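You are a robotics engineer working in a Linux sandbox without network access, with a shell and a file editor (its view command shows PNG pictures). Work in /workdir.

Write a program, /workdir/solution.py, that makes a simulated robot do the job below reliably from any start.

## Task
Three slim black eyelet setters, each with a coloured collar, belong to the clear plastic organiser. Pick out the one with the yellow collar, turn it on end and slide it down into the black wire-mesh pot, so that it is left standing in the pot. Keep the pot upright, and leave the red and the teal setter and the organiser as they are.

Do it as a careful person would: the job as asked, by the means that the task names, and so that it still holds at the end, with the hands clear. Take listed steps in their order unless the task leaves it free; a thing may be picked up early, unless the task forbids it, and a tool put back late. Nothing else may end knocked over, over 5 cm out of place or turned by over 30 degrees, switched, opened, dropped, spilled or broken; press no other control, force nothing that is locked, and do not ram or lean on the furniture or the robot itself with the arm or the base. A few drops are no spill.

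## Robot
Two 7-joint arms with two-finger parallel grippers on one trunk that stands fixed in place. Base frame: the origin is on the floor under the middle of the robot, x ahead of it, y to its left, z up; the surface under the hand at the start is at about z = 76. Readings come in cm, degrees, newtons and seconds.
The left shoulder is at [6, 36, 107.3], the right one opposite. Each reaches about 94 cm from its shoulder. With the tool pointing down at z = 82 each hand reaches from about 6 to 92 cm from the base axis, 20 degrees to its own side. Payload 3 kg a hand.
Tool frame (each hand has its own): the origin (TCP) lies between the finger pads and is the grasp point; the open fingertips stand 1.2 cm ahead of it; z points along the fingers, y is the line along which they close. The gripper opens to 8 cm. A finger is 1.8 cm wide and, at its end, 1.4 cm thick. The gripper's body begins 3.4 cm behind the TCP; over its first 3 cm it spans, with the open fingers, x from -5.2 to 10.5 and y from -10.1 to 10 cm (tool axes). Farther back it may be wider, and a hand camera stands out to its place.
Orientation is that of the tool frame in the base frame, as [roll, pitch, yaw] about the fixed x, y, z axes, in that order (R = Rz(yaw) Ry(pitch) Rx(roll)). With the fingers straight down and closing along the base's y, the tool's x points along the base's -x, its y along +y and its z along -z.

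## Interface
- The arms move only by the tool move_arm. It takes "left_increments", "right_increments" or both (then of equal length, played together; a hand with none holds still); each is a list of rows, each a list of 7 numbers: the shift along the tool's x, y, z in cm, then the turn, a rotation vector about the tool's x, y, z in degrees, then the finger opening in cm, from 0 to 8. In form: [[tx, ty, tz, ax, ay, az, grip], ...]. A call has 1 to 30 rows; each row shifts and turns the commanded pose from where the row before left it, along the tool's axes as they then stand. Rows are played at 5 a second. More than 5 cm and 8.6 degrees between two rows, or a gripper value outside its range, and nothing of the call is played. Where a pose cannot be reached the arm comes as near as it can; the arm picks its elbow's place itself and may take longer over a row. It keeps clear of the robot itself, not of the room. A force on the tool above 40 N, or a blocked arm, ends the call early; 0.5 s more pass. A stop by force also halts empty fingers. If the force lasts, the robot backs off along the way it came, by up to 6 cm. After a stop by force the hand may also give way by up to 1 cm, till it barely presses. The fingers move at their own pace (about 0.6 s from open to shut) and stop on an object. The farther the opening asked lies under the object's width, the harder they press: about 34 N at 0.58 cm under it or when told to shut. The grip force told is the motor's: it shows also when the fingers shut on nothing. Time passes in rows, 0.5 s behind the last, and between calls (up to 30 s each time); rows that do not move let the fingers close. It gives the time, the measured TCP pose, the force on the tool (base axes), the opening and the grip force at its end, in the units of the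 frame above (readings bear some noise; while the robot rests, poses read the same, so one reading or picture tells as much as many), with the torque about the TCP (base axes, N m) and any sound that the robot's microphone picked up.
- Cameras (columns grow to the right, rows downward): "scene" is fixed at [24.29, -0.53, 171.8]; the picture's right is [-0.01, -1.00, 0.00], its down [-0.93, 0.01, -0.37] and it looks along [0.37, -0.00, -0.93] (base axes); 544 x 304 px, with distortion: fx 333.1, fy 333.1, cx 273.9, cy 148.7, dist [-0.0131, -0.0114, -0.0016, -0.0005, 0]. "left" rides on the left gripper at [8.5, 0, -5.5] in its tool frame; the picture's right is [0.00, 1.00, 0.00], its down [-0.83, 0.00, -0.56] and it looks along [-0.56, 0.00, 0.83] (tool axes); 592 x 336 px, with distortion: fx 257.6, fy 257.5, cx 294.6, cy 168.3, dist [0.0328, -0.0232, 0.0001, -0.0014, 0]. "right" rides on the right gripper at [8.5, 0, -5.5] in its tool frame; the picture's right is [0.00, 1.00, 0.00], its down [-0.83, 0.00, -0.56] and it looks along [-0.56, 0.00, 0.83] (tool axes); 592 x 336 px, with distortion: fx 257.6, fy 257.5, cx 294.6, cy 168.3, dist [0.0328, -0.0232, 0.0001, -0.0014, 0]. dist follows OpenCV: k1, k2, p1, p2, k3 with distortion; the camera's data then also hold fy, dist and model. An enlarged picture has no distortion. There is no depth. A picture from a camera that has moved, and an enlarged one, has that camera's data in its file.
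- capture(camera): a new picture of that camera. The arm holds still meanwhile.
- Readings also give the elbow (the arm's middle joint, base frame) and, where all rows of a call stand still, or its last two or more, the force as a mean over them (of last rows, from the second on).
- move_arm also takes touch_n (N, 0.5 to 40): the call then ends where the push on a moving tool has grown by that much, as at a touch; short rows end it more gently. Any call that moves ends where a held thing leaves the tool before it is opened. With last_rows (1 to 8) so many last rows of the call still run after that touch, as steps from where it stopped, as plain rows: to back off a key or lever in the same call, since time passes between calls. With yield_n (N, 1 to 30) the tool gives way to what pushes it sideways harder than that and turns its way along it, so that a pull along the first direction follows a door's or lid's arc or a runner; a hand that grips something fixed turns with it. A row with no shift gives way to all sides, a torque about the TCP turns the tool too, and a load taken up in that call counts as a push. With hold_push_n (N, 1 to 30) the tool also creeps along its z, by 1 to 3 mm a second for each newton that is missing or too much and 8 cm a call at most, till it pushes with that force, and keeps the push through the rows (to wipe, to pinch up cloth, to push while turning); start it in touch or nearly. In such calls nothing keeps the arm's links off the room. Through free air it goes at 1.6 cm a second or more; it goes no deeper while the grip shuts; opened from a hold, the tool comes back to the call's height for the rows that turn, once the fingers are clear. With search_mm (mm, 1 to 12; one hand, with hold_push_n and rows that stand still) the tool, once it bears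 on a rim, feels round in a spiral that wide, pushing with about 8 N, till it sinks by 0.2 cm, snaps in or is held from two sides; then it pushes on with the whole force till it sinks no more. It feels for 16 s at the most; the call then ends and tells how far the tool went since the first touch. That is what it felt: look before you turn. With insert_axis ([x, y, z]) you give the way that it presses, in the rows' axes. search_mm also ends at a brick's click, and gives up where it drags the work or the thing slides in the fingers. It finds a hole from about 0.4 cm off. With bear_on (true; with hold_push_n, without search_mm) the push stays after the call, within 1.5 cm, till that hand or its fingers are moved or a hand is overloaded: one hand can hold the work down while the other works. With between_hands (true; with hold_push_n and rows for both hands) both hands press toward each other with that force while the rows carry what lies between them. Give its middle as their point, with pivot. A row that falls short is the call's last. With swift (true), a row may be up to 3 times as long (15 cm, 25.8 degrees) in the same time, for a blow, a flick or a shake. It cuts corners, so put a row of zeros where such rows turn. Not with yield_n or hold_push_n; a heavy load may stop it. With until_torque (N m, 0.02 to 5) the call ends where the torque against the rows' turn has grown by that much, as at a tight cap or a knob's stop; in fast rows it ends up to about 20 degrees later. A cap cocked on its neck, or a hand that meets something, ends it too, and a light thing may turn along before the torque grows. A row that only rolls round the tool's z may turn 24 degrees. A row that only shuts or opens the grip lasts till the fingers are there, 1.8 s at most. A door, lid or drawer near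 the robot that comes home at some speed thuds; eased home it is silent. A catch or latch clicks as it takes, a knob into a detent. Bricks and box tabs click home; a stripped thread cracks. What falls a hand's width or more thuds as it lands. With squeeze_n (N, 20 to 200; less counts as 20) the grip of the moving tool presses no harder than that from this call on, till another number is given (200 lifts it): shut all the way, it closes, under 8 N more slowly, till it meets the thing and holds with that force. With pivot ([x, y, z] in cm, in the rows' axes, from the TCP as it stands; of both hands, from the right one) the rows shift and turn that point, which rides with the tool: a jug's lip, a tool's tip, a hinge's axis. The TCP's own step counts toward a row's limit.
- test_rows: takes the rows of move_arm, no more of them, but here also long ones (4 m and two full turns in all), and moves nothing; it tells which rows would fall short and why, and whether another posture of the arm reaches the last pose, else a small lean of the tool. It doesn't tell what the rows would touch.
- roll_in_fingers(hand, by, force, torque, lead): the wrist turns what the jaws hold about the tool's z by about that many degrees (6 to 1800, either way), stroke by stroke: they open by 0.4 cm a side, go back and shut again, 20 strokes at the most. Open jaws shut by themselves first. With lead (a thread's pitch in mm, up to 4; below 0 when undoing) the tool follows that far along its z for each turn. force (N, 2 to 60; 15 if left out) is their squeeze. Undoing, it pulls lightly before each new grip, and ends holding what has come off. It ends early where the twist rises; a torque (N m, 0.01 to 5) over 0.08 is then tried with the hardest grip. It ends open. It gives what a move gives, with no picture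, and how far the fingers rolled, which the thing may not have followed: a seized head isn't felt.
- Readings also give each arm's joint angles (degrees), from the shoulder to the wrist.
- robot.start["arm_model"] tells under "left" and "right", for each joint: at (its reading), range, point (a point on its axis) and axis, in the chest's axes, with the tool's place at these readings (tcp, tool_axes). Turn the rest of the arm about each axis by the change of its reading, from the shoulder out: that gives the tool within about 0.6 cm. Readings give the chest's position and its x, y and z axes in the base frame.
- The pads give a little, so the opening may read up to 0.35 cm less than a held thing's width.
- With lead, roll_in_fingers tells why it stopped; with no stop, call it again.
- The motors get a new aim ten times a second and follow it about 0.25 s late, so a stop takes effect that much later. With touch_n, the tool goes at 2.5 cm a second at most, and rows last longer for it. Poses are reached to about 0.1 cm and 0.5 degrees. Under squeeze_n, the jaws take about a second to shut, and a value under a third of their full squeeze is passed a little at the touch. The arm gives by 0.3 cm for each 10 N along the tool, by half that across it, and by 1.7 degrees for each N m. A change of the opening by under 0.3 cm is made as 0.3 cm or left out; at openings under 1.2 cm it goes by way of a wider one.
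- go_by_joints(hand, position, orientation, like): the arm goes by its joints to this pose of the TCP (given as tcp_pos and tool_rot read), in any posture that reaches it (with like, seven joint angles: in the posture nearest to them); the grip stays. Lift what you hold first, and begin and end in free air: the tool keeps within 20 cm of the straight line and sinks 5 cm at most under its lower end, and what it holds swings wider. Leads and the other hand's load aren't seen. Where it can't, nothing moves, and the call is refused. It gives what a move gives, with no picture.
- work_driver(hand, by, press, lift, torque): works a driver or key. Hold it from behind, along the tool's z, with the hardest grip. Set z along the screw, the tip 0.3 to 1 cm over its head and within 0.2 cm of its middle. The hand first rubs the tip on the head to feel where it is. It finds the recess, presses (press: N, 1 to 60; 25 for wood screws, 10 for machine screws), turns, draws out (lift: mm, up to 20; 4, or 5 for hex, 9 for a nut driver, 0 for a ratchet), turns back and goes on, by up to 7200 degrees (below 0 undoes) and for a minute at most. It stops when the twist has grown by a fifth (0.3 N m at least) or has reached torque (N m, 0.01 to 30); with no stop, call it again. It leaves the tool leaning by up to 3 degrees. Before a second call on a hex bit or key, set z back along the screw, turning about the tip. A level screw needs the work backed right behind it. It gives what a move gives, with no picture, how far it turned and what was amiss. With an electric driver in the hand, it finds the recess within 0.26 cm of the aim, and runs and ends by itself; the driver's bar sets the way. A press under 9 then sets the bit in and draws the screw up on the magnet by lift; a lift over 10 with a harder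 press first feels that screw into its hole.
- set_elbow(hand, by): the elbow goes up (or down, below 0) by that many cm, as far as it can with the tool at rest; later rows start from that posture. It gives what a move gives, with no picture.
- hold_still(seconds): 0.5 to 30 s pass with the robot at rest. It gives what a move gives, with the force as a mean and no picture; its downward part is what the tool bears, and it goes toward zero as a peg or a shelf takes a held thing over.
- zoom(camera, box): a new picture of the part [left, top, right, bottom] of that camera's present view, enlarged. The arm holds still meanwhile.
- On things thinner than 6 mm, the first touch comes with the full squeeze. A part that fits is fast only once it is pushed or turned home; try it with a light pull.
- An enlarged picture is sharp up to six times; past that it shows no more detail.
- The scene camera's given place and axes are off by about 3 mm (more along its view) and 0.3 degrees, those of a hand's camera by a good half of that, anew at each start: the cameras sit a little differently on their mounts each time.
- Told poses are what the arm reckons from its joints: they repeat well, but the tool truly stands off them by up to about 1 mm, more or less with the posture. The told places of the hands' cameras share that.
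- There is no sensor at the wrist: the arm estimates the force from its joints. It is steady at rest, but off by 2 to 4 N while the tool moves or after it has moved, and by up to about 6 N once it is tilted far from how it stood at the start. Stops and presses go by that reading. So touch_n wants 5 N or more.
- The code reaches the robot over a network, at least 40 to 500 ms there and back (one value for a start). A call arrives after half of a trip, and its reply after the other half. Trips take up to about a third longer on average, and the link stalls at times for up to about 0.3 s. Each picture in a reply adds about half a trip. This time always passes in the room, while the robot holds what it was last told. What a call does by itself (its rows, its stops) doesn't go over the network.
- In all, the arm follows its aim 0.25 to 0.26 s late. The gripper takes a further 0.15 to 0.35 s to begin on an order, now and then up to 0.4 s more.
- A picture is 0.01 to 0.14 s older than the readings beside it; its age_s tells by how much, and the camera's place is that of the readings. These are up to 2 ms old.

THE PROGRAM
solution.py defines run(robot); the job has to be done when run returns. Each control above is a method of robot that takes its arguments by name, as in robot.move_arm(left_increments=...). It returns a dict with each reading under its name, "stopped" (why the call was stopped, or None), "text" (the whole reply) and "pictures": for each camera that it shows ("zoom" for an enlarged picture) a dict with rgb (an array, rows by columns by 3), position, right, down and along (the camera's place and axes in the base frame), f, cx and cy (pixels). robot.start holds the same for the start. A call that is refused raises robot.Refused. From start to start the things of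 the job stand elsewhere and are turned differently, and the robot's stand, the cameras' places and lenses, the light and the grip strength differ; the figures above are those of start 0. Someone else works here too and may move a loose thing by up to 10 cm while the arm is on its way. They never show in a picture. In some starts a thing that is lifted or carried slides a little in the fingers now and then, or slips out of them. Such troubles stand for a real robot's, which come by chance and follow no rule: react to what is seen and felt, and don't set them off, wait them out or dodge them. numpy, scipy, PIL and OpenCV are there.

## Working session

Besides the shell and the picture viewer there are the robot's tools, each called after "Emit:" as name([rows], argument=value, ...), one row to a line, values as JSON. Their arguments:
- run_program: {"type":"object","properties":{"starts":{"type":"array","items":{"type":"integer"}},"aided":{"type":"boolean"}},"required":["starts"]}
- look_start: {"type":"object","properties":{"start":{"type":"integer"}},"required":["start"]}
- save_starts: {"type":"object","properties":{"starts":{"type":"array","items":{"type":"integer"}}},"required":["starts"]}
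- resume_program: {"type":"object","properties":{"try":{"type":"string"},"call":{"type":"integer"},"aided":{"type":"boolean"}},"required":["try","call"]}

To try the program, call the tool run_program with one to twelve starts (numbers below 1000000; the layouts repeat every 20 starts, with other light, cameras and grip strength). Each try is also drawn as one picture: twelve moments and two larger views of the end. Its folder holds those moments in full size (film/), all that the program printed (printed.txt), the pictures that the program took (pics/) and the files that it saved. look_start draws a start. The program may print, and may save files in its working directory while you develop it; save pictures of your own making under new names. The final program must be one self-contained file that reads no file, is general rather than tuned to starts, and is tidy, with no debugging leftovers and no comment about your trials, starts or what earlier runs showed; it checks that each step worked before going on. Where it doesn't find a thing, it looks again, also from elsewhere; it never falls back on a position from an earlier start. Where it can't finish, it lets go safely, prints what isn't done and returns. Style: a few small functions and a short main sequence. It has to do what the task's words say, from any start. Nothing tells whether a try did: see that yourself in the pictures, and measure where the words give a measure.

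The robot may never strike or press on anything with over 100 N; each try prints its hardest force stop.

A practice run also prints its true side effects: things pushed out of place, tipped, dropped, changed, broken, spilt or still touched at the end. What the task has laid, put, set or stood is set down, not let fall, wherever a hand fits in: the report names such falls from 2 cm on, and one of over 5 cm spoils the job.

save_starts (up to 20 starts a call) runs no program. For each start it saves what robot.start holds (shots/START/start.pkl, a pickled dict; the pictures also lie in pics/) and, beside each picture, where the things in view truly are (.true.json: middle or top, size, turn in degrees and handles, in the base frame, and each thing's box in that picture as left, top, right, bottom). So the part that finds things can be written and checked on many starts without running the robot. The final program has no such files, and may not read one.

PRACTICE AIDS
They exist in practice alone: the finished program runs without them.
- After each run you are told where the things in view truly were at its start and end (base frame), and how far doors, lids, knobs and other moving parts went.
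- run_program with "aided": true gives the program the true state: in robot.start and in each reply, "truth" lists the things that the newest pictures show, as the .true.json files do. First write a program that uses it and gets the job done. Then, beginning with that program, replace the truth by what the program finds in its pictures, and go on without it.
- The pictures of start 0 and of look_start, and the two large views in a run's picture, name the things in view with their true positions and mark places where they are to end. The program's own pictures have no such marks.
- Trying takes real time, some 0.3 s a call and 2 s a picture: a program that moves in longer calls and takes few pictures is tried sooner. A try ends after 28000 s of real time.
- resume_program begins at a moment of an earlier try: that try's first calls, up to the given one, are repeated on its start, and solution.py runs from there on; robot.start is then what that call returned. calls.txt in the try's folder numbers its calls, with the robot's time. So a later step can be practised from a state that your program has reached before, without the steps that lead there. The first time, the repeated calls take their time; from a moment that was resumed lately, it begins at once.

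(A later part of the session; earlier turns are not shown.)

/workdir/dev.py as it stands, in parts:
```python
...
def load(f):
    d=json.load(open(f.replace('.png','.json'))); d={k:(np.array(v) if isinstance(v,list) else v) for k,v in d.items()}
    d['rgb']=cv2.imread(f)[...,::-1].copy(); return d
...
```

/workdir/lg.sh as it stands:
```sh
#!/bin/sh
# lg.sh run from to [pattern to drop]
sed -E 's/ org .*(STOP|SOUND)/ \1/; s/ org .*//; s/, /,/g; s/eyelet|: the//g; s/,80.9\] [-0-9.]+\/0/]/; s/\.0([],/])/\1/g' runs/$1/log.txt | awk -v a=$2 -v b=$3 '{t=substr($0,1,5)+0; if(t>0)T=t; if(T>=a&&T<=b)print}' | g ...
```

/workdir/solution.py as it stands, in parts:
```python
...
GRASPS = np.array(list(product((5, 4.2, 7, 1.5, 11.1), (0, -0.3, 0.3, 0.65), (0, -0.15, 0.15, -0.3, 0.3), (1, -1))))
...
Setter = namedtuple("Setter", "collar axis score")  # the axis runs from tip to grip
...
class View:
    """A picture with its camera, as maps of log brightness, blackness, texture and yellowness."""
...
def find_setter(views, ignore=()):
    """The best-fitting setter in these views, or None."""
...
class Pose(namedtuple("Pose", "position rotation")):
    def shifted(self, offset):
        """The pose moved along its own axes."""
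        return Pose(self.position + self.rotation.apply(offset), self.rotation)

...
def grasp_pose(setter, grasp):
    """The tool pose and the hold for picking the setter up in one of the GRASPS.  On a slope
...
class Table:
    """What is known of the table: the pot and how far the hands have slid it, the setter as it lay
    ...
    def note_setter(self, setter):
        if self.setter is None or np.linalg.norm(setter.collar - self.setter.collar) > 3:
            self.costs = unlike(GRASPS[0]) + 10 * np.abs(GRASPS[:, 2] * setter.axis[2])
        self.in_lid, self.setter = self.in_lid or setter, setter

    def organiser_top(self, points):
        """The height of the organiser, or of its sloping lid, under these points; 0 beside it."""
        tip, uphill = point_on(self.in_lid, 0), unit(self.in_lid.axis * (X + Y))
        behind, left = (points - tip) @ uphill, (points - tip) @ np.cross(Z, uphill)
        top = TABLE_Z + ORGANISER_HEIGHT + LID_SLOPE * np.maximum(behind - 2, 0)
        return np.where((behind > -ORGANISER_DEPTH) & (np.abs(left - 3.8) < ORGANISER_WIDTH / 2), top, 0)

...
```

```bash
cd /workdir && cat part_dev.py; python - <<'E'
import pickle
L=pickle.load(open('runs/023_start32/log.pkl','rb'))
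print(type(L),len(L)); print(L[3] if not isinstance(L[3],dict) else {k:(v if k not in('pictures',) else '..') for k,v in L[3].items()})
E
```

```text
# DEV-BEGIN
import pickle
TRUTH, LOG, OUT = {}, [], []
def _truth(r):
    T = r.get('truth', []); T = T['things'] if isinstance(T, dict) else T
    s = ''
    for t in T:
        TRUTH[t['name']] = t
        if t['name'] in ('yellow eyelet setter', 'tool pot'): s += f" {t['name'][:4]}{t['centre']} {t['yaw']}/{t['tilt']}"
        if t['name'] == 'bead organiser': s += f" org {t['centre'][:2]}{t['yaw']}"
    return s
def note(hand, tag, position=None, rotation=None, reply=None):
    r = reply or hand.reading; p, R = hand.pose(); s = f"{hand.reading['time_s']:5.1f} {hand.name[0]} {tag} {np.round(p,1).tolist()}"
    if position is not None: s += f" err {np.linalg.norm(p-position):.2f} {np.degrees((R.inv()*rotation).magnitude()):.1f}"
    s += f" w {hand.reading[hand.name+'_grip_width']}" + _truth(r)
    if tag != 'look' and r.get('stopped'): s += ' STOP ' + r['stopped'][:150]
    if tag != 'look' and 'sound' in r.get('text', ''): s += ' SOUND ' + r['text'][r['text'].index('sound'):][:80].replace('\n', ' ')
    if tag == 'look': LOG.append(dict(n=len(OUT), cam=hand.name, T=dict(TRUTH), pics=r['pictures'], pose=(p, R), hold=hand.hold))
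    OUT.append(s)
def say(tag, *values, setter=None, pot=None):
    s = f"      {tag} " + ' '.join(str(np.round(v, 2).tolist()) if not isinstance(v, str) else v for v in values)
    if setter:
        s += f" mid {np.round(point_on(setter,4.65),1).tolist()} ax {np.round(setter.axis,2).tolist()} score {setter.score:.2f}"
        if 'yellow eyelet setter' in TRUTH:
            e = point_on(setter, 4.65) - TRUTH['yellow eyelet setter']['centre']; a = e @ setter.axis
            s += f" ERR ax {a:.2f} lat {np.linalg.norm(e-a*setter.axis):.2f}"
    if pot:
        s += f" pot {np.round(pot.foot[:2],1).tolist()} score {pot.score:.2f}"
        if 'tool pot' in TRUTH: s += f" ERR {np.linalg.norm(pot.foot[:2]-TRUTH['tool pot']['centre'][:2]):.2f}"
    OUT.append(s)
FORCE = []
def dev_before(hand, poses, step, turn, options):
    """FORCE entries: (function name, minimum move length, fraction or cm before the end)"""
    import inspect
    pose = poses[-1]
    if FORCE and hand.holds():
        where = [f.function for f in inspect.stack()]
        name, least, k = FORCE[0]
        if name in where and hand.off(pose) >= least:
            FORCE.pop(0)
            k = k if k <= 1 else 1 - k / hand.off(pose)
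            rows = hand.rows(poses, step, turn); n = len(rows)
            i = max(0, int(round(k * n)) - 1) if k >= 0 else int(-k) - 1
            rows = rows[:i] + [r[:6] + [2.2] for r in (rows[i:] + [[0] * 7] * 3)[:3]] + [[0] * 7]
            hand.play(rows[:30], **options); hand.play([[0] * 7] * 2)
            note(hand, 'FORCED'); raise Slip('forced drop')
_run = run
def run(robot):
    global MOST_ROUNDS, MOST_SETBACKS
    MOST_ROUNDS, MOST_SETBACKS = 24, 7
    SCENARIO(robot)
    try: _run(robot)
    finally:
        open('log.txt', 'w').write('\n'.join(OUT) + '\n'); pickle.dump(LOG, open('log.pkl', 'wb'))
def SCENARIO(robot):
    key = [round(float(v), 1) for v in robot.start['left_tcp_pos'][:2]]
    FORCE[:] = PLAN(key)
    OUT.append(f'      plan {FORCE}')
KEYS = [[54.84, 25.88], [50.7, 15.68], [60.3, 29.94], [54.45, 17.78], [53.69, 9.39], [56.53, 22.89], [57.61, 28.36], [55.47, 19.19], [58.35, 17.4], [60.61, 17.66], [51.82, 14.75], [56.55, 22.24], [64.92, 22.89], [63.08, 18.98], [65.81, 10.69], [54.44, 34.57], [59.08, 15.76], [51.96, 19.58], [63.29, 24.92], [64.6, 13.43]]
def PLAN(key):
    d = np.linalg.norm(np.array(KEYS) - key, axis=1)
    return list(PLANS.get(int(d.argmin()), [])) if d.min() < 0.15 else []
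<class 'list'> 131
{'n': 9, 'cam': 'right', 'T': {'yellow eyelet setter': {'name': 'yellow eyelet setter', 'centre': [76.5, 6.2, 84.0], 'size': [1.4, 1.4, 9.3], 'yaw': -90.0, 'tilt': 57, 'foot_top_z': [80.9, 87.1]}, 'tool pot': {'name': 'tool pot', 'centre': [38.9, -10.2, 80.9], 'size': [8.0, 8.0, 9.8], 'yaw': -95.0, 'tilt': 0, 'foot_top_z': [76.0, 85.8]}, 'red eyelet setter': {'name': 'red eyelet setter', 'centre': [77.4, 20.8, 84.2], 'size': [1.4, 1.4, 9.4], 'yaw': -90.0, 'tilt': 54, 'foot_top_z': [80.9, 87.5]}, 'red setter grip': {'name': 'red setter grip', 'centre': [81.0, 20.9, 86.8], 'handles': [[82.3, 20.9, 87.7]], 'moves': 'slides', 'axis': [0.81, 0.01, 0.59], 'now': -0.0, 'shut_open': [0.0, 4.0]}, 'maroon button': {'name': 'maroon button', 'centre': [61.0, 23.1, 77.4], 'size': [1.1, 1.1, 0.5], 'yaw': -70.0, 'tilt': 0, 'foot_top_z': [77.2, 77.7]}, 'torn envelope': {'name': 'torn envelope', 'centre': [59.7, 21.0, 78.2], 'size': [4.4, 4.7, 0.9], 'yaw': -90.0, 'tilt': 0, 'foot_top_z': [77.7, 78.6]}, 'teal eyelet setter': {'name': 'teal eyelet setter', 'centre': [79.3, 17.3, 85.8], 'size': [1.4, 1.4, 9.6], 'yaw': 99.0, 'tilt': 123, 'foot_top_z': [82.6, 89.1]}, 'brass button': {'name': 'brass button', 'centre': [58.6, 22.5, 77.4], 'size': [1.2, 1.2, 0.5], 'yaw': -70.0, 'tilt': 0, 'foot_top_z': [77.2, 77.7]}, 'teal setter grip': {'name': 'teal setter grip', 'centre': [75.5, 16.5, 83.3], 'handles': [[74.3, 16.2, 82.5]], 'moves': 'slides', 'axis': [-0.82, -0.19, -0.54], 'now': -0.0, 'shut_open': [0.0, 4.0]}, 'seed bead bag': {'name': 'seed bead bag', 'centre': [68.4, 21.2, 78.8], 'size': [5.0, 8.3, 3.0], 'yaw': -90.0, 'tilt': 3, 'foot_top_z': [77.1, 80.6]}, 'brad box': {'name': 'brad box', 'centre': [60.0, 21.2, 76.7], 'size': [5.0, 5.1, 1.0], 'yaw': -90.0, 'tilt': 0, 'foot_top_z':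 [76.2, 77.2]}, 'setting mat': {'name': 'setting mat', 'centre': [63.0, -23.5, 76.1], 'size': [21.8, 16.8, 0.3], 'yaw': -89.0, 'tilt': 0, 'foot_top_z': [76.0, 76.3]}, 'leaf charm packet': {'name': 'leaf charm packet', 'centre': [67.5, 21.1, 76.8], 'size': [5.0, 9.7, 1.2], 'yaw': -90.0, 'tilt': 0, 'foot_top_z': [76.2, 77.4]}, 'topaz gem jar': {'name': 'topaz gem jar', 'centre': [61.2, 15.3, 78.2], 'size': [3.9, 3.9, 2.3], 'yaw': -90.0, 'tilt': 90, 'foot_top_z': [76.2, 80.1]}, 'purple gem jar': {'name': 'purple gem jar', 'centre': [59.2, 15.3, 78.2], 'size': [3.9, 3.9, 2.3], 'yaw': -90.0, 'tilt': 90, 'foot_top_z': [76.2, 80.1]}, 'amber gem jar': {'name': 'amber gem jar', 'centre': [63.2, 15.3, 78.2], 'size': [3.9, 3.9, 2.3], 'yaw': -90.0, 'tilt': 90, 'foot_top_z': [76.2, 80.1]}, 'black eyelet': {'name': 'black eyelet', 'centre': [63.4, -43.4, 77.0], 'size': [0.7, 0.7, 0.5], 'yaw': -90.0, 'tilt': 0, 'foot_top_z': [76.8, 77.3]}, 'eyelet dish': {'name': 'eyelet dish', 'centre': [65.0, -43.0, 77.2], 'size': [11.0, 11.0, 2.4], 'yaw': -90.0, 'tilt': 0, 'foot_top_z': [76.0, 78.4]}, 'blue leather blank': {'name': 'blue leather blank', 'centre': [78.5, -30.8, 76.1], 'size': [3.6, 7.6, 0.2], 'yaw': -59.0, 'tilt': 0, 'foot_top_z': [76.0, 76.2]}, 'sorting dish': {'name': 'sorting dish', 'centre': [78.5, -43.0, 77.2], 'size': [11.0, 11.0, 2.4], 'yaw': -90.0, 'tilt': 0, 'foot_top_z': [76.0, 78.4]}, 'red leather blank': {'name': 'red leather blank', 'centre': [79.9, -23.4, 76.1], 'size': [3.6, 7.6, 0.2], 'yaw': -98.0, 'tilt': 0, 'foot_top_z': [76.0, 76.2]}, 'tan leather blank': {'name': 'tan leather blank', 'centre': [78.5, -17.5, 76.1], 'size': [3.6, 7.6, 0.2], 'yaw': -77.0, 'tilt': 0, 'foot_top_z': [76.0, 76.2]}, 'press lever': {'name': 'press lever', 'centre': [70.1, 59.0, 90.2], 'handles':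 [[67.1, 59.0, 95.2]], 'moves': 'turns', 'axis': [0.0, -1.0, 0.0], 'pivot': [76.0, 59.0, 81.0], 'now': -48.0, 'shut_open': [-48.0, 1.0]}, 'eyelet pot lid': {'name': 'eyelet pot lid', 'centre': [59.9, -1.1, 78.8], 'size': [4.8, 5.4, 0.5], 'yaw': -90.0, 'tilt': 0, 'foot_top_z': [78.6, 79.1]}, 'gem jar lid': {'name': 'gem jar lid', 'centre': [57.9, 15.3, 78.2], 'size': [3.9, 3.9, 1.0], 'yaw': -90.0, 'tilt': 90, 'foot_top_z': [76.2, 80.1]}, 'eyelet pot': {'name': 'eyelet pot', 'centre': [59.7, -1.1, 77.5], 'size': [4.5, 4.5, 2.7], 'yaw': -90.0, 'tilt': 0, 'foot_top_z': [76.2, 78.9]}, 'gold star snap box': {'name': 'gold star snap box', 'centre': [60.7, 4.5, 77.3], 'size': [4.8, 6.7, 2.2], 'yaw': -91.0, 'tilt': 0, 'foot_top_z': [76.2, 78.3]}, 'ribbon slide': {'name': 'ribbon slide', 'centre': [60.7, 9.8, 76.3], 'size': [3.6, 4.9, 0.2], 'yaw': -90.0, 'tilt': 0, 'foot_top_z': [76.2, 76.4]}, 'pewter flower snap box': {'name': 'pewter flower snap box', 'centre': [65.5, -1.2, 77.3], 'size': [4.8, 7.0, 2.2], 'yaw': -90.0, 'tilt': 0, 'foot_top_z': [76.2, 78.3]}, 'bead organiser': {'name': 'bead organiser', 'centre': [65.1, 10.0, 78.7], 'size': [28.0, 16.4, 5.4], 'yaw': -90.0, 'tilt': 0, 'foot_top_z': [76.0, 81.4]}}, 'pics': {'right': {'position': array([ 29.88,  -6.22, 106.7 ]), 'right': array([-0.0027,  1.    ,  0.0072]), 'down': array([9.570e-01, 5.000e-04, 2.902e-01]), 'along': array([ 0.2902,  0.0077, -0.957 ]), 'f': 257.6, 'cx': 294.6, 'cy': 168.3, 'fy': 257.5, 'dist': array([ 0.0328, -0.0232,  0.0001, -0.0014,  0.    ]), 'model': 'radial', 'age_s': 0.028, 'rgb': array([[[127,  95,  61],
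        [124,  93,  61],
        [123,  94,  61],
        ...,
        [162, 129,  92],
        [160, 129,  90],
        [161, 128,  90]],

       [[126,  95,  61],
        [126,  95,  61],
        [127,  96,  63],
        ...,
        [159, 126,  90],
        [159, 126,  90],
        [158, 125,  89]],

       [[128,  98,  66],
        [129,  99,  65],
        [129,  97,  62],
        ...,
        [155, 124,  87],
        [157, 125,  88],
        [156, 125,  88]],

       ...,

       [[141, 138, 122],
        [141, 137, 122],
        [141, 137, 121],
        ...,
        [ 79,  79,  73],
        [ 79,  79,  72],
        [ 79,  78,  71]],

       [[140, 137, 120],
        [140, 137, 121],
        [142, 140, 122],
        ...,
        [ 79,  78,  73],
        [ 78,  78,  72],
        [ 77,  77,  71]],

       [[141, 136, 120],
        [140, 137, 121],
        [141, 139, 121],
        ...,
        [ 76,  77,  71],
        [ 78,  77,  72],
        [ 76,  76,  71]]], shape=(336, 592, 3), dtype=uint8)}}, 'pose': (array([36.27, -6.21, 98.82]), Rotation.from_matrix(array([[-0.95422725, -0.00314818, -0.29906596],
                            [-0.00499637,  0.99997285,  0.00541544],
                            [ 0.29904079,  0.0066618 , -0.95421707]]))), 'hold': None}
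```

```bash
cd /workdir && cat > t16.py <<'E'
import pickle,sys
d=sys.argv[1]
L=pickle.load(open(f'runs/{d}/log.pkl','rb')); O=open(f'runs/{d}/log.txt').read().splitlines()
last=None
for e in L:
    T=e['T']; s=(T.get('organiser lid',{}).get('now'), T.get('bead organiser',{}).get('centre'),T.get('torn envelope',{}).get('centre'),T.get('red eyelet setter',{}).get('centre'))
    if s!=last: print(O[e['n']][:12], s); last=s
E
python t16.py 023_start32; python t16.py 023_start5;  python t16.py 023_start0; python t16.py 023_start2; ./lg.sh 023_start5 40 200 ' look |^ *[0-9.]+ r move|pot\?|verify' | cut -c1-200 | head -70
```

```text
  0.0 l look (None, None, [59.7, 21.0, 78.2], [77.4, 20.8, 84.2])
  5.8 r look (None, [65.1, 10.0, 78.7], [59.7, 21.0, 78.2], [77.4, 20.8, 84.2])
 17.6 l look (144.1, [65.1, 10.0, 78.7], [59.7, 21.0, 78.2], [77.4, 20.8, 84.2])
 51.0 r look (144.4, [65.0, 10.0, 78.7], [59.7, 21.0, 78.2], [77.4, 20.8, 84.2])
 98.5 r look (144.7, [65.0, 10.0, 78.7], [59.7, 21.0, 78.2], [77.4, 20.8, 84.1])
144.3 r look (145.3, [65.0, 10.0, 78.7], [59.7, 21.0, 78.2], [77.3, 20.8, 84.1])
148.9 r look (145.3, [64.9, 10.0, 78.7], [59.7, 21.0, 78.2], [77.3, 20.8, 84.1])
189.1 r look (145.5, [64.9, 10.0, 78.7], [59.6, 21.0, 78.2], [77.3, 20.8, 84.1])
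238.5 l look (190.0, [63.3, 10.4, 78.7], [59.6, 21.0, 78.2], [79.8, 20.2, 79.8])
325.6 r look (190.0, [63.3, 10.4, 78.7], [58.7, 21.6, 78.2], [79.8, 20.2, 79.8])
  0.0 l look (None, [70.1, 15.0, 78.7], [64.7, 26.0, 78.2], [82.4, 25.8, 84.2])
 31.0 l look (144.1, [70.1, 15.0, 78.7], [64.7, 26.0, 78.2], [82.4, 25.8, 84.2])
 68.2 l look (144.2, [70.1, 15.0, 78.7], [64.7, 26.0, 78.2], [82.4, 25.8, 84.2])
 91.5 l look (144.3, [70.0, 15.0, 78.7], [64.7, 26.0, 78.2], [82.4, 25.8, 84.2])
108.7 l look (144.4, [70.0, 15.0, 78.7], [64.7, 26.0, 78.2], [82.4, 25.8, 84.2])
128.8 l look (144.6, [70.0, 15.0, 78.7], [64.7, 26.0, 78.2], [82.4, 25.8, 84.2])
147.6 l look (190.0, [68.5, 15.3, 78.7], [64.7, 26.0, 78.2], [82.4, 25.8, 84.2])
167.8 l look (190.0, [68.9, 15.1, 78.7], [64.7, 26.0, 78.2], [85.1, 25.4, 79.8])
191.2 l look (190.0, [69.2, 15.0, 78.7], [64.7, 26.0, 78.2], [85.4, 25.3, 79.8])
198.2 l look (190.0, [69.2, 15.0, 78.7], [64.2, 26.1, 78.2], [85.4, 25.3, 79.8])
  0.0 l look (None, None, [64.7, 21.0, 78.2], [82.4, 20.8, 84.2])
  9.0 r look (None, [70.1, 10.0, 78.7], [64.7, 21.0, 78.2], [82.4, 20.8, 84.2])
 27.7 l look (144.1, [70.1, 10.0, 78.7], [64.7, 21.0, 78.2], [82.4, 20.8, 84.2])
 63.4 r look (144.6, [70.0, 10.0, 78.7], [64.7, 21.0, 78.2], [82.4, 20.8, 84.2])
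137.1 r look (145.8, [69.9, 10.0, 78.7], [64.6, 21.0, 78.2], [82.3, 20.8, 84.1])
  0.0 l look (None, None, [64.7, 21.0, 78.2], [82.4, 20.8, 84.2])
 13.3 l look (None, [70.1, 10.0, 78.7], [64.7, 21.0, 78.2], [82.4, 20.8, 84.2])
 27.4 l look (144.1, [70.1, 10.0, 78.7], [64.7, 21.0, 78.2], [82.4, 20.8, 84.2])
 57.7 l look (144.5, [70.0, 10.0, 78.7], [64.7, 21.0, 78.2], [82.4, 20.8, 84.2])
101.5 l look (144.6, [70.0, 10.0, 78.7], [64.7, 21.0, 78.2], [82.4, 20.8, 84.2])
119.9 r look (146.9, [69.7, 10.0, 78.7], [64.5, 21.0, 78.2], [82.3, 20.7, 84.0])
 45.4 l move [77.9,11,95.1] err 0.11 0.4 w 2.43 yell[81.5,11.2,84] -90/57 tool[52.8,-1.1]
 47.3 l move [77.8,11.2,92.1] err 0.12 0.4 w 2.43 yell[81.5,11.2,84] -90/57 tool[52.8,-1.1]
      inspect  mid [82,11.2,83.4] ax [0.83,0.02,0.55] score 0.70 ERR ax 0.12 lat 0.75
 50.7 l move [79.5,11.1,88.4] err 0.12 0.2 w 2.43 yell[81.5,11.2,84] -90/57 tool[52.8,-1.1]
 54.9 l move [81.2,11.2,84.8] err 0.07 0.2 w 2.43 yell[81.5,11.2,84] -90/57 tool[52.8,-1.1]
 56.8 l fingers [81.2,11.2,84.8] w 0.93 yell[81.5,11.2,84] -89/57 tool[52.8,-1.1]
 58.5 l move [81.2,11.3,89.9] err 0.07 0.0 w 0.93 yell[81.4,11.3,89.1] -89/57 tool[52.8,-1.1]
 62.6 l FORCED [71.8,14.1,91.2] w 0.0 yell[78.5,11.6,82.1] 168/90 tool[52.8,-1.1]
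      TROUBLE forced drop
 64.5 l move [71.9,14.1,100] err 0.11 0.1 w 0.0 yell[78.5,11.6,82.1] 168/90 tool[52.8,-1.1]
 68.2 l move [37,6.5,106.1] err 0.19 0.4 w 7.94 yell[78.5,11.6,82.1] 168/90 tool[52.8,-1.1]
 70.7 l move [37.1,-9.4,106.2] err 0.01 0.3 w 7.94 yell[78.5,11.6,82.1] 168/90 tool[52.8,-1.1]
 75.3 l move [49.6,-5.1,98.8] err 0.18 0.4 w 7.94 yell[78.5,11.6,82.1] 168/90 tool[52.8,-1.1]
 78.0 l move [49.7,-0.9,99] err 0.09 0.1 w 7.94 yell[78.5,11.6,82.1] 168/90 tool[52.8,-1.1]
 80.0 l move [49.6,3.1,98.8] err 0.07 0.2 w 7.94 yell[78.5,11.6,82.1] 168/90 tool[52.8,-1.1]
 82.0 l move [49.7,3.1,100] err 0.05 0.2 w 7.94 yell[78.5,11.6,82.1] 168/90 tool[52.8,-1.1]
 83.7 l move [57.4,13.9,106.4] err 0.21 0.3 w 7.94 yell[78.5,11.6,82.1] 168/90 tool[52.8,-1.1]
 86.1 l move [57.5,-2,106] err 0.18 0.5 w 7.94 yell[78.5,11.6,82.1] 168/90 tool[52.8,-1.1]
      setter?  mid [78.4,11.7,81.8] ax [-0.2,-0.98,-0.01] score 0.54 ERR ax -0.04 lat 0.32
 91.5 l move [68.2,10.5,95.5] err 0.13 0.3 w 7.94 yell[78.5,11.6,82.1] 168/90 tool[52.8,-1.1]
 94.8 l move [70.6,23.5,95] err 0.11 0.1 w 7.94 yell[78.5,11.6,82.1] 168/90 tool[52.8,-1.1]
 98.1 l move [74.3,18.6,97.2] err 0.07 0.2 w 7.94 yell[78.5,11.6,82.1] 168/90 tool[52.8,-1.1]
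      close [0.71,0.58,0.69] mid [78.2,11.6,82.1] ax [-0.26,-0.96,0.06] score 0.66 ERR ax 0.05 lat 0.33
      clear 26
      grasp [5,0,0.3,1]
107.4 l move [75.6,12.4,94.9] err 0.09 0.3 w 2.43 yell[78.5,11.6,82.1] 168/90 tool[52.8,-1.1]
108.7 l move [75.7,12.4,90.4] err 0.02 0.4 w 2.43 yell[78.5,11.6,82.1] 168/90 tool[52.8,-1.1]
      inspect  mid [78.6,11.1,81.1] ax [-0.22,-0.98,0.03] score 0.64 ERR ax 0.41 lat 1.03
112.2 l move [77,11.9,86.6] err 0.09 0.5 w 2.43 yell[78.5,11.6,82.1] 168/90 tool[52.8,-1.1]
116.3 l move [78,11.3,83.5] err 0.72 0.2 w 2.4 yell[78.5,11.6,82.1] 168/90 tool[52.8,-1.1] STOP stopped in row 16 (left hand) force on the tool changed by as much as was asked
118.8 l fingers [78,11.4,83.6] w 0.0 yell[78.8,11.4,82] 176/88 tool[52.8,-1.1]
120.5 l fingers [78,11.4,83.6] w 2.37 yell[79,11.4,81.8] 180/90 tool[52.8,-1.1]
122.4 l move [75.7,12.4,90.4] err 0.05 0.2 w 2.4 yell[79,11.4,81.8] 180/90 tool[52.8,-1.1]
124.0 l move [75.7,12.4,95] err 0.08 0.1 w 2.4 yell[79,11.4,81.8] 180/90 tool[52.8,-1.1]
      grasp [5,0.3,0.15,1]
126.7 l move [76.3,9.8,95.1] err 0.13 0.4 w 2.4 yell[79,11.4,81.8] 180/90 tool[52.8,-1.1]
128.8 l move [76.3,9.6,90.4] err 0.12 0.2 w 2.4 yell[79,11.4,81.8] 180/90 tool[52.8,-1.1]
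      inspect  mid [78.3,11.5,81.1] ax [-0.28,-0.96,-0.06] score 0.28 ERR ax 0.10 lat 0.94
132.2 l move [77.3,10.5,86.7] err 0.10 0.2 w 2.4 yell[79,11.4,81.8] 180/90 tool[52.8,-1.1]
136.6 l move [78,11.2,83.5] err 0.70 0.3 w 2.4 yell[79,11.4,81.8] 180/90 tool[52.8,-1.1] STOP stopped in row 17 (left hand) force on the tool changed by as much as was asked; 
138.8 l fingers [77.9,11.3,83.5] w 0.0 yell[91.1,10.2,78.5] 176/90 tool[52.8,-1.1]
140.5 l fingers [77.9,11.3,83.5] w 2.4 yell[91.1,10.2,78.5] 176/90 tool[52.8,-1.1]
142.3 l move [76.4,9.7,90.4] err 0.07 0.3 w 2.4 yell[91.1,10.2,78.5] 176/90 tool[52.8,-1.1]
143.8 l move [76.4,9.7,95] err 0.06 0.0 w 2.4 yell[91.1,10.2,78.5] 176/90 tool[52.8,-1.1]
      grasp [11.1,0,0.15,1]
145.7 l move [75.2,6.1,95] err 0.10 0.2 w 2.4 yell[91.1,10.2,78.5] 176/90 tool[52.8,-1.1]
147.6 l move [75.3,6.1,91] err 0.13 0.3 w 2.4 yell[91.1,10.2,78.5] 176/90 tool[52.8,-1.1]
      inspect  mid [76.5,11.4,81.6] ax [-0.28,-0.95,-0.11] score 0.07 ERR ax 2.52 lat 14.78
151.1 l move [74.1,6.3,86.8] err 0.10 0.3 w 2.4 yell[91.1,10.2,78.5] 176/90 tool[52.8,-1.1]
155.2 l move [74.7,6,83.1] err 0.22 0.3 w 2.4 yell[91.1,10.2,78.5] 176/90 tool[52.8,-1.1]
157.7 l fingers [74.6,6,82.8] w 0.0 yell[91.7,10.6,78.5] 178/90 tool[52.8,-1.1]
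159.5 l fingers [74.6,6,82.9] w 2.4 yell[91.6,10.5,78.5] 178/90 tool[52.8,-1.1]
161.5 l move [75.3,6.1,91] err 0.06 0.3 w 2.4 yell[91.6,10.5,78.5] 178/90 tool[52.8,-1.1]
163.0 l move [75.3,6.2,95] err 0.06 0.0 w 2.4 yell[91.6,10.5,78.5] 178/90 tool[52.8,-1.1]
      grasp [1.5,0,0.3,1]
165.7 l move [76.7,15.7,94.9] err 0.14 0.2 w 2.4 yell[91.6,10.5,78.5] 178/90 tool[52.8,-1.1]
167.8 l move [76.6,15.7,90.3] err 0.15 0.4 w 2.4 yell[91.6,10.5,78.5] 178/90 tool[52.8,-1.1]
      inspect  mid [76.9,12.6,84.3] ax [-0.12,-0.97,0.19] score 0.09 ERR ax 0.83 lat 15.91
171.3 l move [76.6,15.6,86] err 0.06 0.2 w 2.4 yell[91.6,10.5,78.5] 178/90 tool[52.8,-1.1]
175.3 l move [77.5,15.2,83] err 0.80 0.2 w 2.4 yell[91.6,10.5,78.5] 178/90 tool[52.8,-1.1] STOP stopped in row 15 (left hand) force on the tool changed by as much as was asked
177.8 l fingers [77.4,15.2,82.9] w 0.0 yell[91.9,10.5,78.5] -2/90 tool[52.8,-1.1]
179.6 l fingers [77.4,15.2,82.9] w 2.4 yell[91.9,10.5,78.5] -2/90 tool[52.8,-1.1]
181.3 l move [76.6,15.8,90.2] err 0.06 0.3 w 2.4 yell[91.9,10.5,78.5] -2/90 tool[52.8,-1.1]
182.8 l move [76.6,15.8,95] err 0.03 0.0 w 2.4 yell[91.9,10.5,78.5] -2/90 tool[52.8,-1.1]
      grasp [5,-0.3,0.15,-1]
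189.9 l move [76.4,9.7,95.1] err 0.11 0.2 w 2.4 yell[91.9,10.5,78.5] -2/90 tool[52.8,-1.1]
191.2 l move [76.3,9.7,90.4] err 0.08 0.2 w 2.4 yell[91.9,10.5,78.5] -2/90 tool[52.8,-1.1]
      inspect  mid [77.2,11.2,80.7] ax [-0.07,-0.98,0.19] score 0.06 ERR ax 0.80 lat 14.86
      TROUBLE the setter is no longer where it was
194.1 l move [76.3,9.7,99.9] err 0.12 0.2 w 2.4 yell[91.9,10.5,78.5] -2/90 tool[52.8,-1.1]
```

```bash
cd /workdir && cat > t17.py <<'E'
import glob,re,sys,numpy as np
for d in sorted(glob.glob('runs/0*_start*')):
    if int(d[5:8])<int(sys.argv[1]): continue
    try: L=open(d+'/log.txt').read().splitlines()
    except: continue
    if any('FORCED' in l for l in L): continue
    ev=[];T0=None;lastf=None
    for i,l in enumerate(L):
        m=re.search(r'yell(\[.*?\]) (\S+)',l)
        if m and T0 is None: T0=np.array(eval(m[1]))
        if ' fingers ' in l: lastf=l
        if 'slipped' in l:
            p=L[i-1]; 
            tcp=np.array(eval(re.search(r'(\[.*?\])',p)[1])); f=np.array(eval(re.search(r'(\[.*?\])',lastf)[1]))
            nxt=[x for x in L[i:i+14] if 'yell[' in x]
            m=re.search(r'yell(\[.*?\]) (\S+)',nxt[-1]) if nxt else None
            at=np.array(eval(m[1])) if m else np.zeros(3)
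            src='L' if f[2]>83.9 and f[2]<88 else 'T' if f[2]<80 else 'H' if f[2]>90 else 'G'
            to='lid' if at[2]>83 else 'table' if at[2]<77 and at[0]-T0[0]<-20 else 'ORG(%.1f,%.1f)'%(at[0]-T0[0],at[2])
            ev.append(f"{p[6]}{src}{np.linalg.norm(tcp-f):.0f}>{to}")
    pr=open(d+'/printed.txt').read()
    if ev: print(d[5:], 'OK' if 'Done.' in pr else 'FAIL', ' '.join(ev))
    else: print(d[5:], 'OK' if 'Done.' in pr else 'FAIL',end=' | ')
E
python t17.py 12
```

```text
012_start14 OK rH7>table
013_start20 OK | 013_start21 FAIL rH22>table rT5>table rT12>table rT21>table
013_start22 OK | 013_start23 OK lL37>table
013_start24 OK rH28>ORG(-32.3,81.0)
013_start26 OK | 014_start25 OK | 014_start27 OK | 014_start28 OK | 014_start29 OK | 014_start30 OK | 014_start31 FAIL lL5>lid lL5>lid rH22>table
014_start32 OK lL37>table lT17>table lT5>table lT5>table
014_start33 OK rH25>ORG(-32.4,81.2)
014_start34 OK | 014_start35 OK | 014_start36 OK lL5>lid
015_start31 FAIL rH25>table lT13>table rH20>table
016_start26 OK rH19>table lT5>table
016_start31 OK | 019_start37 OK | 019_start38 OK | 019_start39 OK | 019_start40 OK | 019_start41 OK | 019_start42 OK | 019_start43 OK | 019_start44 OK | 019_start45 OK | 019_start50 OK | 019_start53 OK | 019_start54 OK | 020_start41 OK | 020_start46 OK | 020_start47 OK | 020_start48 OK | 020_start49 OK | 020_start51 FAIL lL5>lid lL5>lid
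020_start61 OK | 020_start74 OK | 020_start81 OK | 020_start94 OK | 021_start25 FAIL | 021_start27 FAIL | 021_start33 FAIL | 021_start35 FAIL | 021_start46 FAIL | 021_start5 FAIL | 021_start50 FAIL | 021_start51 FAIL | 021_start53 FAIL | 021_start61 FAIL | 021_start74 FAIL | 021_start8 FAIL | 022_start27 OK | 022_start35 OK | 022_start50 OK | 022_start51 OK | 022_start61 OK | 022_start74 OK | 023_start16 OK | 023_start21 OK lL38>table lT5>table lT13>table lT5>table
023_start3 OK | 023_start31 OK | 023_start32 FAIL lL5>lid lL5>lid lL5>lid lL5>lid
```

```bash
cd /workdir && for d in $(grep -l FORCED runs/0*/log.txt | xargs -n1 dirname | xargs -n1 basename); do if grep FORCED runs/$d/log.txt | grep -qE "yell\[[0-9.]+, [-0-9.]+, 8[0-3]\.[0-9]\] [-0-9.]+/(8|9|10)[0-9]"; then echo "== $d"; grep -E "FORCED|grasp|fingers|force on the tool" runs/$d/log.txt | awk '/FORCED/{f=1} f' | sed -E 's/tool\[.*STOP.*/STOP/; s/tool\[.*//; s/, /,/g' | head -9; python t16.py $d | awk '{print $1,$4}' | tr '\n' ' '; echo; fi; done
```

```text
== 008_start6
 51.1 l FORCED [52.7,18.2,95.6] w 0.0 yell[60.6,15.2,81.6] -85.0/96 
      grasp [5.0,0.0,0.0,0.0,1.0]
221.0 l move [60.8,15.1,82.6] err 0.07 0.3 w 2.93 yell[60.6,15.2,81.6] -85.0/96 STOP
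222.6 l fingers [60.8,15.1,82.6] w 0.92 yell[60.6,15.1,81.6] -84.0/96 
      TROUBLE the setter slipped out of the fingers
      grasp [5.0,0.0,0.0,0.0,1.0]
273.5 l fingers [59.7,15.0,82.6] w 0.92 yell[59.5,15.0,81.7] -80.0/97 
      TROUBLE the setter slipped out of the fingers
      grasp [5.0,0.0,0.0,0.0,1.0]
0.0 (None, 14.0 (None, 24.0 (144.1, 56.8 (144.2, 76.7 (144.3, 230.7 (144.3, 251.3 (144.9, 307.7 (145.0, 312.4 (145.0, 501.3 (145.0, 516.1 (145.0, 595.1 (145.0, 
== 009_start0
 33.6 l FORCED [81.6,5.9,88.6] w 3.0 yell[79.0,6.3,81.9] 180.0/90 
4.3 (None, 10.6 (144.1, 39.2 (144.6, 
== 009_start11
 31.9 l FORCED [76.7,1.1,88.6] w 3.01 yell[74.0,0.1,81.8] 180.0/90 
3.2 (None, 5.4 (None, 9.7 (144.1, 36.2 (144.6, 
== 009_start12
 30.4 l FORCED [58.1,6.0,89.0] w 3.0 yell[68.6,6.5,81.7] -3.0/89 
3.0 (144.1, 35.6 (144.2, 
== 009_start2
 27.4 l FORCED [81.5,6.2,88.7] w 3.0 yell[78.9,5.5,81.8] 0.0/90 
3.4 (None, 8.6 (144.1, 31.4 (145.0, 
== 009_start5
 33.9 l FORCED [78.6,11.2,89.1] w 3.01 yell[77.3,13.1,81.8] -153.0/86 
4.1 (None, 10.8 (144.1, 38.3 (144.8, 
== 009_start6
 33.1 l FORCED [73.0,6.2,89.1] w 3.01 yell[74.1,6.1,81.9] 180.0/90 
3.7 (None, 5.8 (144.1, 38.6 (144.2, 
== 009_start7
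 29.9 l FORCED [62.7,1.2,89.0] w 3.01 yell[69.6,3.1,81.7] 173.0/88 
3.4 (None, 9.7 (144.1, 34.7 (144.2, 
== 009_start8
 27.9 l FORCED [59.8,1.2,89.1] w 3.01 yell[71.4,1.2,81.7] 176.0/90 
2.6 (None, 7.7 (144.1, 33.1 (144.2, 
== 012_start2
 46.3 l FORCED [75.5,6.1,89.4] w 0.0 yell[77.2,8.6,81.8] -169.0/87 
      grasp [5.0,0.0,0.14,0.0,1.0]
 88.7 l move [76.9,8.3,82.8] err 0.51 0.1 w 2.63 yell[77.2,8.6,81.8] -169.0/87 STOP
 90.1 l fingers [76.9,8.3,82.8] w 0.87 yell[77.0,8.6,81.8] -171.0/88 
107.4 r fingers [46.3,16.4,99.5] w 1.29 yell[46.1,21.5,94.9] -136.0/47 
108.8 l fingers [46.0,21.9,95.8] w 3.98 yell[46.1,21.5,94.8] -136.0/47 
122.5 r move [44.5,-3.0,87.9] err 2.26 0.3 w 1.29 yell[43.7,-3.0,81.1] -125.0/5 STOP
124.0 r fingers [44.5,-3.0,87.9] w 2.6 yell[44.5,-3.0,81.0] -122.0/12 
0.0 (None, 12.2 (None, 22.2 (144.1, 53.3 (144.5, 74.4 (144.6, 
== 012_start5
 60.7 l FORCED [65.8,15.4,91.4] w 0.0 yell[72.5,12.9,81.7] -179.0/88 
      grasp [1.5,-0.3,0.0,0.0,1.0]
119.2 l fingers [72.6,15.6,82.1] w 1.31 yell[73.3,13.2,81.8] -156.0/86 
142.3 r fingers [46.2,18.4,98.2] w 0.0 yell[46.2,25.3,95.6] -122.0/13 
144.0 r fingers [46.2,18.4,98.2] w 4.38 yell[46.2,25.3,95.6] -122.0/13 
157.4 l move [46.2,26.8,77.9] err 1.91 0.3 w 1.31 yell[46.1,24.5,79.1] -135.0/52 STOP
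159.1 l fingers [46.2,26.8,77.9] w 3.01 yell[46.1,24.4,76.7] 179.0/90 
      grasp [5.0,0.0,0.0,0.0,1.0]
230.4 l fingers [46.0,24.0,77.4] w 0.0 yell[40.7,23.4,76.7] 57.0/90 
0.0 (None, 30.0 (144.1, 68.5 (144.4, 
== 013_start5
 57.7 l FORCED [65.8,15.4,91.4] w 0.0 yell[73.7,12.6,81.7] 179.0/88 
      grasp [1.5,-0.3,0.0,0.0,1.0]
115.9 l fingers [73.8,15.4,81.9] w 1.28 yell[74.3,12.8,81.8] -166.0/85 
138.6 r fingers [46.0,19.5,99.3] w 0.0 yell[46.2,25.2,95.7] -150.0/17 
140.3 r fingers [46.1,19.5,99.3] w 4.42 yell[46.2,25.3,95.8] -150.0/17 
154.1 l move [46.4,26.5,77.5] err 1.74 0.2 w 1.28 yell[46.4,23.9,78.3] -165.0/63 STOP
155.8 l fingers [46.4,26.5,77.5] w 2.98 yell[46.4,23.7,76.7] 179.0/90 
      grasp [5.0,0.0,0.0,0.0,1.0]
227.8 l fingers [46.3,23.4,77.4] w 0.93 yell[46.3,23.7,76.7] 179.0/90 
0.0 (None, 28.8 (144.1, 65.5 (144.9, 129.6 (145.0, 166.7 (145.0, 
== 015_start0
 49.2 l FORCED [80.0,6.0,89.6] w 0.0 yell[75.6,5.6,82.2] -171.0/90 
      grasp [5.0,0.0,0.14,1.0]
 99.4 l fingers [75.6,4.8,82.8] w 0.9 yell[75.7,5.5,82.2] -171.0/90 
118.9 r fingers [46.1,15.4,99.5] w 1.32 yell[46.2,20.0,95.1] -135.0/45 
120.4 l fingers [46.2,20.0,95.8] w 3.99 yell[46.2,19.9,95.1] -135.0/45 
136.6 r move [52.8,-4.7,87.4] err 1.80 0.2 w 1.32 yell[52.2,-4.7,81.1] -125.0/5 STOP
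138.0 r fingers [52.8,-4.7,87.4] w 2.64 yell[52.9,-4.7,81.0] -124.0/13 
0.0 (None, 8.4 (None, 24.2 (144.1, 56.8 (144.3, 110.5 (143.1, 
== 015_start2
 46.8 l FORCED [79.5,6.1,89.5] w 0.0 yell[79.0,5.4,81.8] 0.0/90 
      TROUBLE the fingers could not get at the setter
      TROUBLE the fingers could not get at the setter
      TROUBLE the fingers could not get at the setter
      TROUBLE the fingers could not get at the setter
      TROUBLE the fingers could not get at the setter
      TROUBLE the fingers could not get at the setter
      TROUBLE the fingers could not get at the setter
      TROUBLE the fingers could not get at the setter
0.0 (None, 12.1 (None, 23.1 (144.1, 53.8 (144.7, 
== 015_start5
 59.0 l FORCED [79.7,11.1,89.3] w 0.0 yell[79.0,11.3,81.8] 0.0/90 
      grasp [7.0,0.0,0.28,1.0]
115.4 l move [78.5,8.9,83.6] err 1.53 0.2 w 2.56 yell[79.0,11.3,81.8] 0.0/90 STOP
116.7 l fingers [78.5,8.9,83.6] w 2.56 yell[79.0,11.3,81.8] 0.0/90 
      grasp [11.1,0.0,0.28,1.0]
      TROUBLE the fingers could not get at the setter
      TROUBLE the fingers could not get at the setter
      TROUBLE the fingers could not get at the setter
      TROUBLE the fingers could not get at the setter
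0.0 (None, 29.7 (144.1, 67.0 (144.6, 123.0 (144.7, 
== 016_start0
 48.6 l FORCED [79.5,6.0,89.5] w 0.0 yell[79.0,6.1,81.8] 0.0/90 
      grasp [5.0,0.0,0.3,1.0]
 98.6 l move [78.5,5.4,83.5] err 1.11 0.4 w 2.37 yell[79.0,6.1,81.8] 0.0/90 STOP
100.7 l fingers [78.4,5.4,83.5] w 0.0 yell[79.0,6.1,81.8] -1.0/90 
102.3 l fingers [78.4,5.4,83.6] w 2.37 yell[79.0,6.1,81.8] -1.0/90 
      grasp [1.5,0.0,0.3,1.0]
115.8 l move [78.5,9.0,83.0] err 0.45 0.1 w 2.37 yell[79.0,6.1,81.8] -1.0/90 STOP
117.6 l fingers [78.5,9.0,83.0] w 1.26 yell[78.9,6.1,81.8] -1.0/90 
135.7 r fingers [46.4,15.5,99.0] w 1.35 yell[46.2,19.9,94.6] -66.0/44 
0.0 (None, 8.6 (None, 24.1 (144.1, 56.2 (144.6, 107.6 (145.0, 127.5 (145.6, 
== 016_start2
 44.6 l FORCED [76.1,7.7,90.1] w 0.0 yell[79.0,6.1,81.8] 0.0/90 
      grasp [5.0,0.0,0.3,1.0]
 83.3 l move [78.4,5.8,83.6] err 1.45 0.1 w 2.35 yell[79.0,6.1,81.8] 0.0/90 STOP
 84.3 l fingers [78.3,5.9,83.6] w 2.35 yell[79.0,6.1,81.8] 0.0/90 
      grasp [1.5,0.0,0.3,1.0]
 96.5 l move [78.4,9.1,82.9] err 0.61 0.4 w 2.35 yell[79.0,6.1,81.8] 0.0/90 STOP
 98.2 l fingers [78.4,9.1,82.9] w 1.26 yell[78.7,6.1,81.8] -1.0/90 
114.8 r fingers [46.4,17.0,99.6] w 1.32 yell[46.1,21.7,94.7] -69.0/43 
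116.3 l fingers [46.1,24.6,93.4] w 3.98 yell[46.1,21.7,94.7] -69.0/43 
0.0 (None, 12.0 (None, 22.0 (144.1, 49.8 (144.8, 107.7 (147.0, 
== 016_start5
 59.7 l FORCED [73.0,13.8,90.6] w 0.0 yell[78.8,12.1,82.1] 176.0/88 
      grasp [5.0,0.0,0.3,1.0]
113.4 l move [78.3,11.6,83.6] err 1.26 0.2 w 2.43 yell[78.8,12.1,82.1] 176.0/88 STOP
115.7 l fingers [78.2,11.7,83.5] w 0.0 yell[79.0,12.1,81.8] 180.0/90 
117.5 l fingers [78.2,11.7,83.6] w 2.37 yell[79.0,12.1,81.8] 180.0/90 
      grasp [1.5,0.0,0.3,1.0]
133.9 l move [78.5,15.3,83.1] err 0.72 0.3 w 2.37 yell[79.0,12.1,81.8] 180.0/90 STOP
136.5 l fingers [78.5,15.2,83.0] w 1.28 yell[78.9,12.0,81.9] -180.0/90 
156.6 r fingers [46.2,19.1,99.9] w 1.34 yell[46.3,23.7,94.8] 172.0/42 
0.0 (None, 31.8 (144.1, 65.4 (144.5, 125.1 (144.7, 147.3 (146.1, 
== 023_start0
 55.8 l FORCED [79.3,6.0,89.9] w 0.0 yell[79.0,6.1,81.8] 0.0/90 
      grasp [5.0,0.0,0.3,1.0]
109.0 l move [78.3,5.4,83.6] err 1.19 0.2 w 2.37 yell[79.0,6.1,81.8] 0.0/90 STOP
111.0 l fingers [78.3,5.4,83.5] w 0.0 yell[79.0,6.1,81.8] 0.0/90 
112.5 l fingers [78.3,5.4,83.6] w 2.4 yell[79.0,6.1,81.8] 0.0/90 
      grasp [1.5,0.0,0.3,1.0]
124.7 l move [78.6,8.9,83.1] err 0.55 0.4 w 2.37 yell[79.0,6.1,81.8] 0.0/90 STOP
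126.6 l fingers [78.6,8.9,83.1] w 1.26 yell[79.0,6.1,81.9] -10.0/89 
145.0 r fingers [46.2,15.8,99.4] w 1.35 yell[46.2,20.0,94.7] -104.0/41 
0.0 (None, 9.0 (None, 27.7 (144.1, 63.4 (144.6, 137.1 (145.8, 
== 023_start2
 52.7 l FORCED [75.8,7.8,90.5] w 0.0 yell[79.0,5.7,81.9] 0.0/90 
      grasp [5.0,0.0,0.3,1.0]
 93.4 l move [78.4,5.1,83.6] err 1.09 0.4 w 2.35 yell[79.0,5.7,81.9] 0.0/90 STOP
 95.4 l fingers [78.3,5.1,83.6] w 0.0 yell[79.0,5.7,81.9] 0.0/90 
 96.8 l fingers [78.3,5.1,83.6] w 2.38 yell[79.0,5.7,81.9] 0.0/90 
      grasp [1.5,0.0,0.3,1.0]
108.4 l move [78.5,8.5,83.0] err 0.41 0.3 w 2.38 yell[79.0,5.7,81.9] 0.0/90 STOP
110.4 l fingers [78.4,8.6,83.0] w 1.26 yell[78.8,5.8,81.9] -3.0/89 
126.9 r fingers [46.1,17.3,99.6] w 1.29 yell[45.8,21.9,94.6] -90.0/42 
0.0 (None, 13.3 (None, 27.4 (144.1, 57.7 (144.5, 101.5 (144.6, 119.9 (146.9, 
== 023_start5
 62.6 l FORCED [71.8,14.1,91.2] w 0.0 yell[78.5,11.6,82.1] 168.0/90 
      grasp [5.0,0.0,0.3,1.0]
116.3 l move [78.0,11.3,83.5] err 0.72 0.2 w 2.4 yell[78.5,11.6,82.1] 168.0/90 STOP
118.8 l fingers [78.0,11.4,83.6] w 0.0 yell[78.8,11.4,82.0] 176.0/88 
120.5 l fingers [78.0,11.4,83.6] w 2.37 yell[79.0,11.4,81.8] 180.0/90 
      grasp [5.0,0.3,0.15,1.0]
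136.6 l move [78.0,11.2,83.5] err 0.70 0.3 w 2.4 yell[79.0,11.4,81.8] 180.0/90 STOP
138.8 l fingers [77.9,11.3,83.5] w 0.0 yell[91.1,10.2,78.5] 176.0/90 
140.5 l fingers [77.9,11.3,83.5] w 2.4 yell[91.1,10.2,78.5] 176.0/90 
0.0 (None, 31.0 (144.1, 68.2 (144.2, 91.5 (144.3, 108.7 (144.4, 128.8 (144.6, 147.6 (190.0, 167.8 (190.0, 191.2 (190.0, 198.2 (190.0, 
```

```bash
cd /workdir && cat > t18.py <<'E'
import pickle,glob,numpy as np,sys
from multiprocessing import Pool
import solution as S
def f(d):
    L=pickle.load(open(d+'/log.pkl','rb')); O=open(d+'/log.txt').read().splitlines()
    n=[i for i,l in enumerate(O) if l.strip().startswith('close')][0]
    E=[e for e in L if e['n']<n][-3:]
    s=S.find_setter([S.View(e['pics'][e['cam']]) for e in E])
    return d,s.collar,s.axis,np.array(E[-1]['T']['yellow eyelet setter']['centre']),E[-1]['T'].get('organiser lid')
if __name__=='__main__':
    R=Pool(4).map(f,sorted(glob.glob('runs/02[23]_start*')))
    pickle.dump(R,open('inlid.pkl','wb')); print(R[0][-1])
E
time python t18.py; nproc
```

```text
{'name': 'organiser lid', 'centre': [85.1, 4.9, 85.4], 'handles': [[91.3, 4.9, 90.3]], 'moves': 'turns', 'axis': [0.0, 1.0, 0.0], 'pivot': [78.0, 5.0, 81.3], 'now': 144.1, 'shut_open': [0.0, 144.0]}
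2
real	0m30.215s
user	0m57.429s
sys	0m0.689s
```

```bash
cd /workdir && cat > t19.py <<'E'
import pickle,numpy as np
import solution as S
R=pickle.load(open('inlid.pkl','rb'))
FT=np.array([[x,y,1.2] for x in (-.9,.9) for y in (-2.6,2.6)])
n=np.array([-np.sin(np.radians(35.9)),0,np.cos(np.radians(35.9))])
out=[]
for d,c,a,T,lid in R:
    t=S.Table(); s=S.Setter(c,a,1); t.note_setter(s)
    pose,_=S.grasp_pose(s,S.GRASPS[0]); tips=pose.shifted(FT).position
    p0=np.array([79.41-81.5+T[0],0,81.24])
    true=((tips-p0)@n).min(); model=((tips[:,2]-t.organiser_top(tips))*0.81).min()
    out.append((true,model,true-model)); print(d[5:],np.round(a,3),'true %.2f model %.2f diff %.2f'%out[-1])
print(np.mean(out,0),np.std(out,0))
E
python t19.py
```

```text
022_start27 [0.847 0.015 0.532] true 0.48 model 0.47 diff 0.01
022_start35 [0.849 0.02  0.527] true 0.56 model 0.40 diff 0.16
022_start50 [0.862 0.015 0.506] true 0.50 model 0.44 diff 0.06
022_start51 [0.856 0.015 0.517] true 0.52 model 0.44 diff 0.08
022_start61 [0.854 0.018 0.52 ] true 0.45 model 0.49 diff -0.04
022_start74 [0.859 0.015 0.512] true 0.45 model 0.44 diff 0.01
023_start0 [0.85  0.018 0.526] true 0.48 model 0.48 diff 0.00
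023_start16 [0.844 0.008 0.537] true 0.47 model 0.43 diff 0.05
023_start2 [0.843 0.013 0.538] true 0.61 model 0.47 diff 0.14
023_start21 [0.846 0.01  0.533] true 0.59 model 0.54 diff 0.05
023_start3 [0.839 0.017 0.543] true 0.74 model 0.69 diff 0.05
023_start31 [0.843 0.013 0.539] true 0.56 model 0.65 diff -0.09
023_start32 [0.844 0.017 0.537] true 0.47 model 0.42 diff 0.05
023_start5 [0.85  0.019 0.527] true 0.50 model 0.45 diff 0.05
[0.52697152 0.485211   0.04176052] [0.07564307 0.08176297 0.0615731 ]
```

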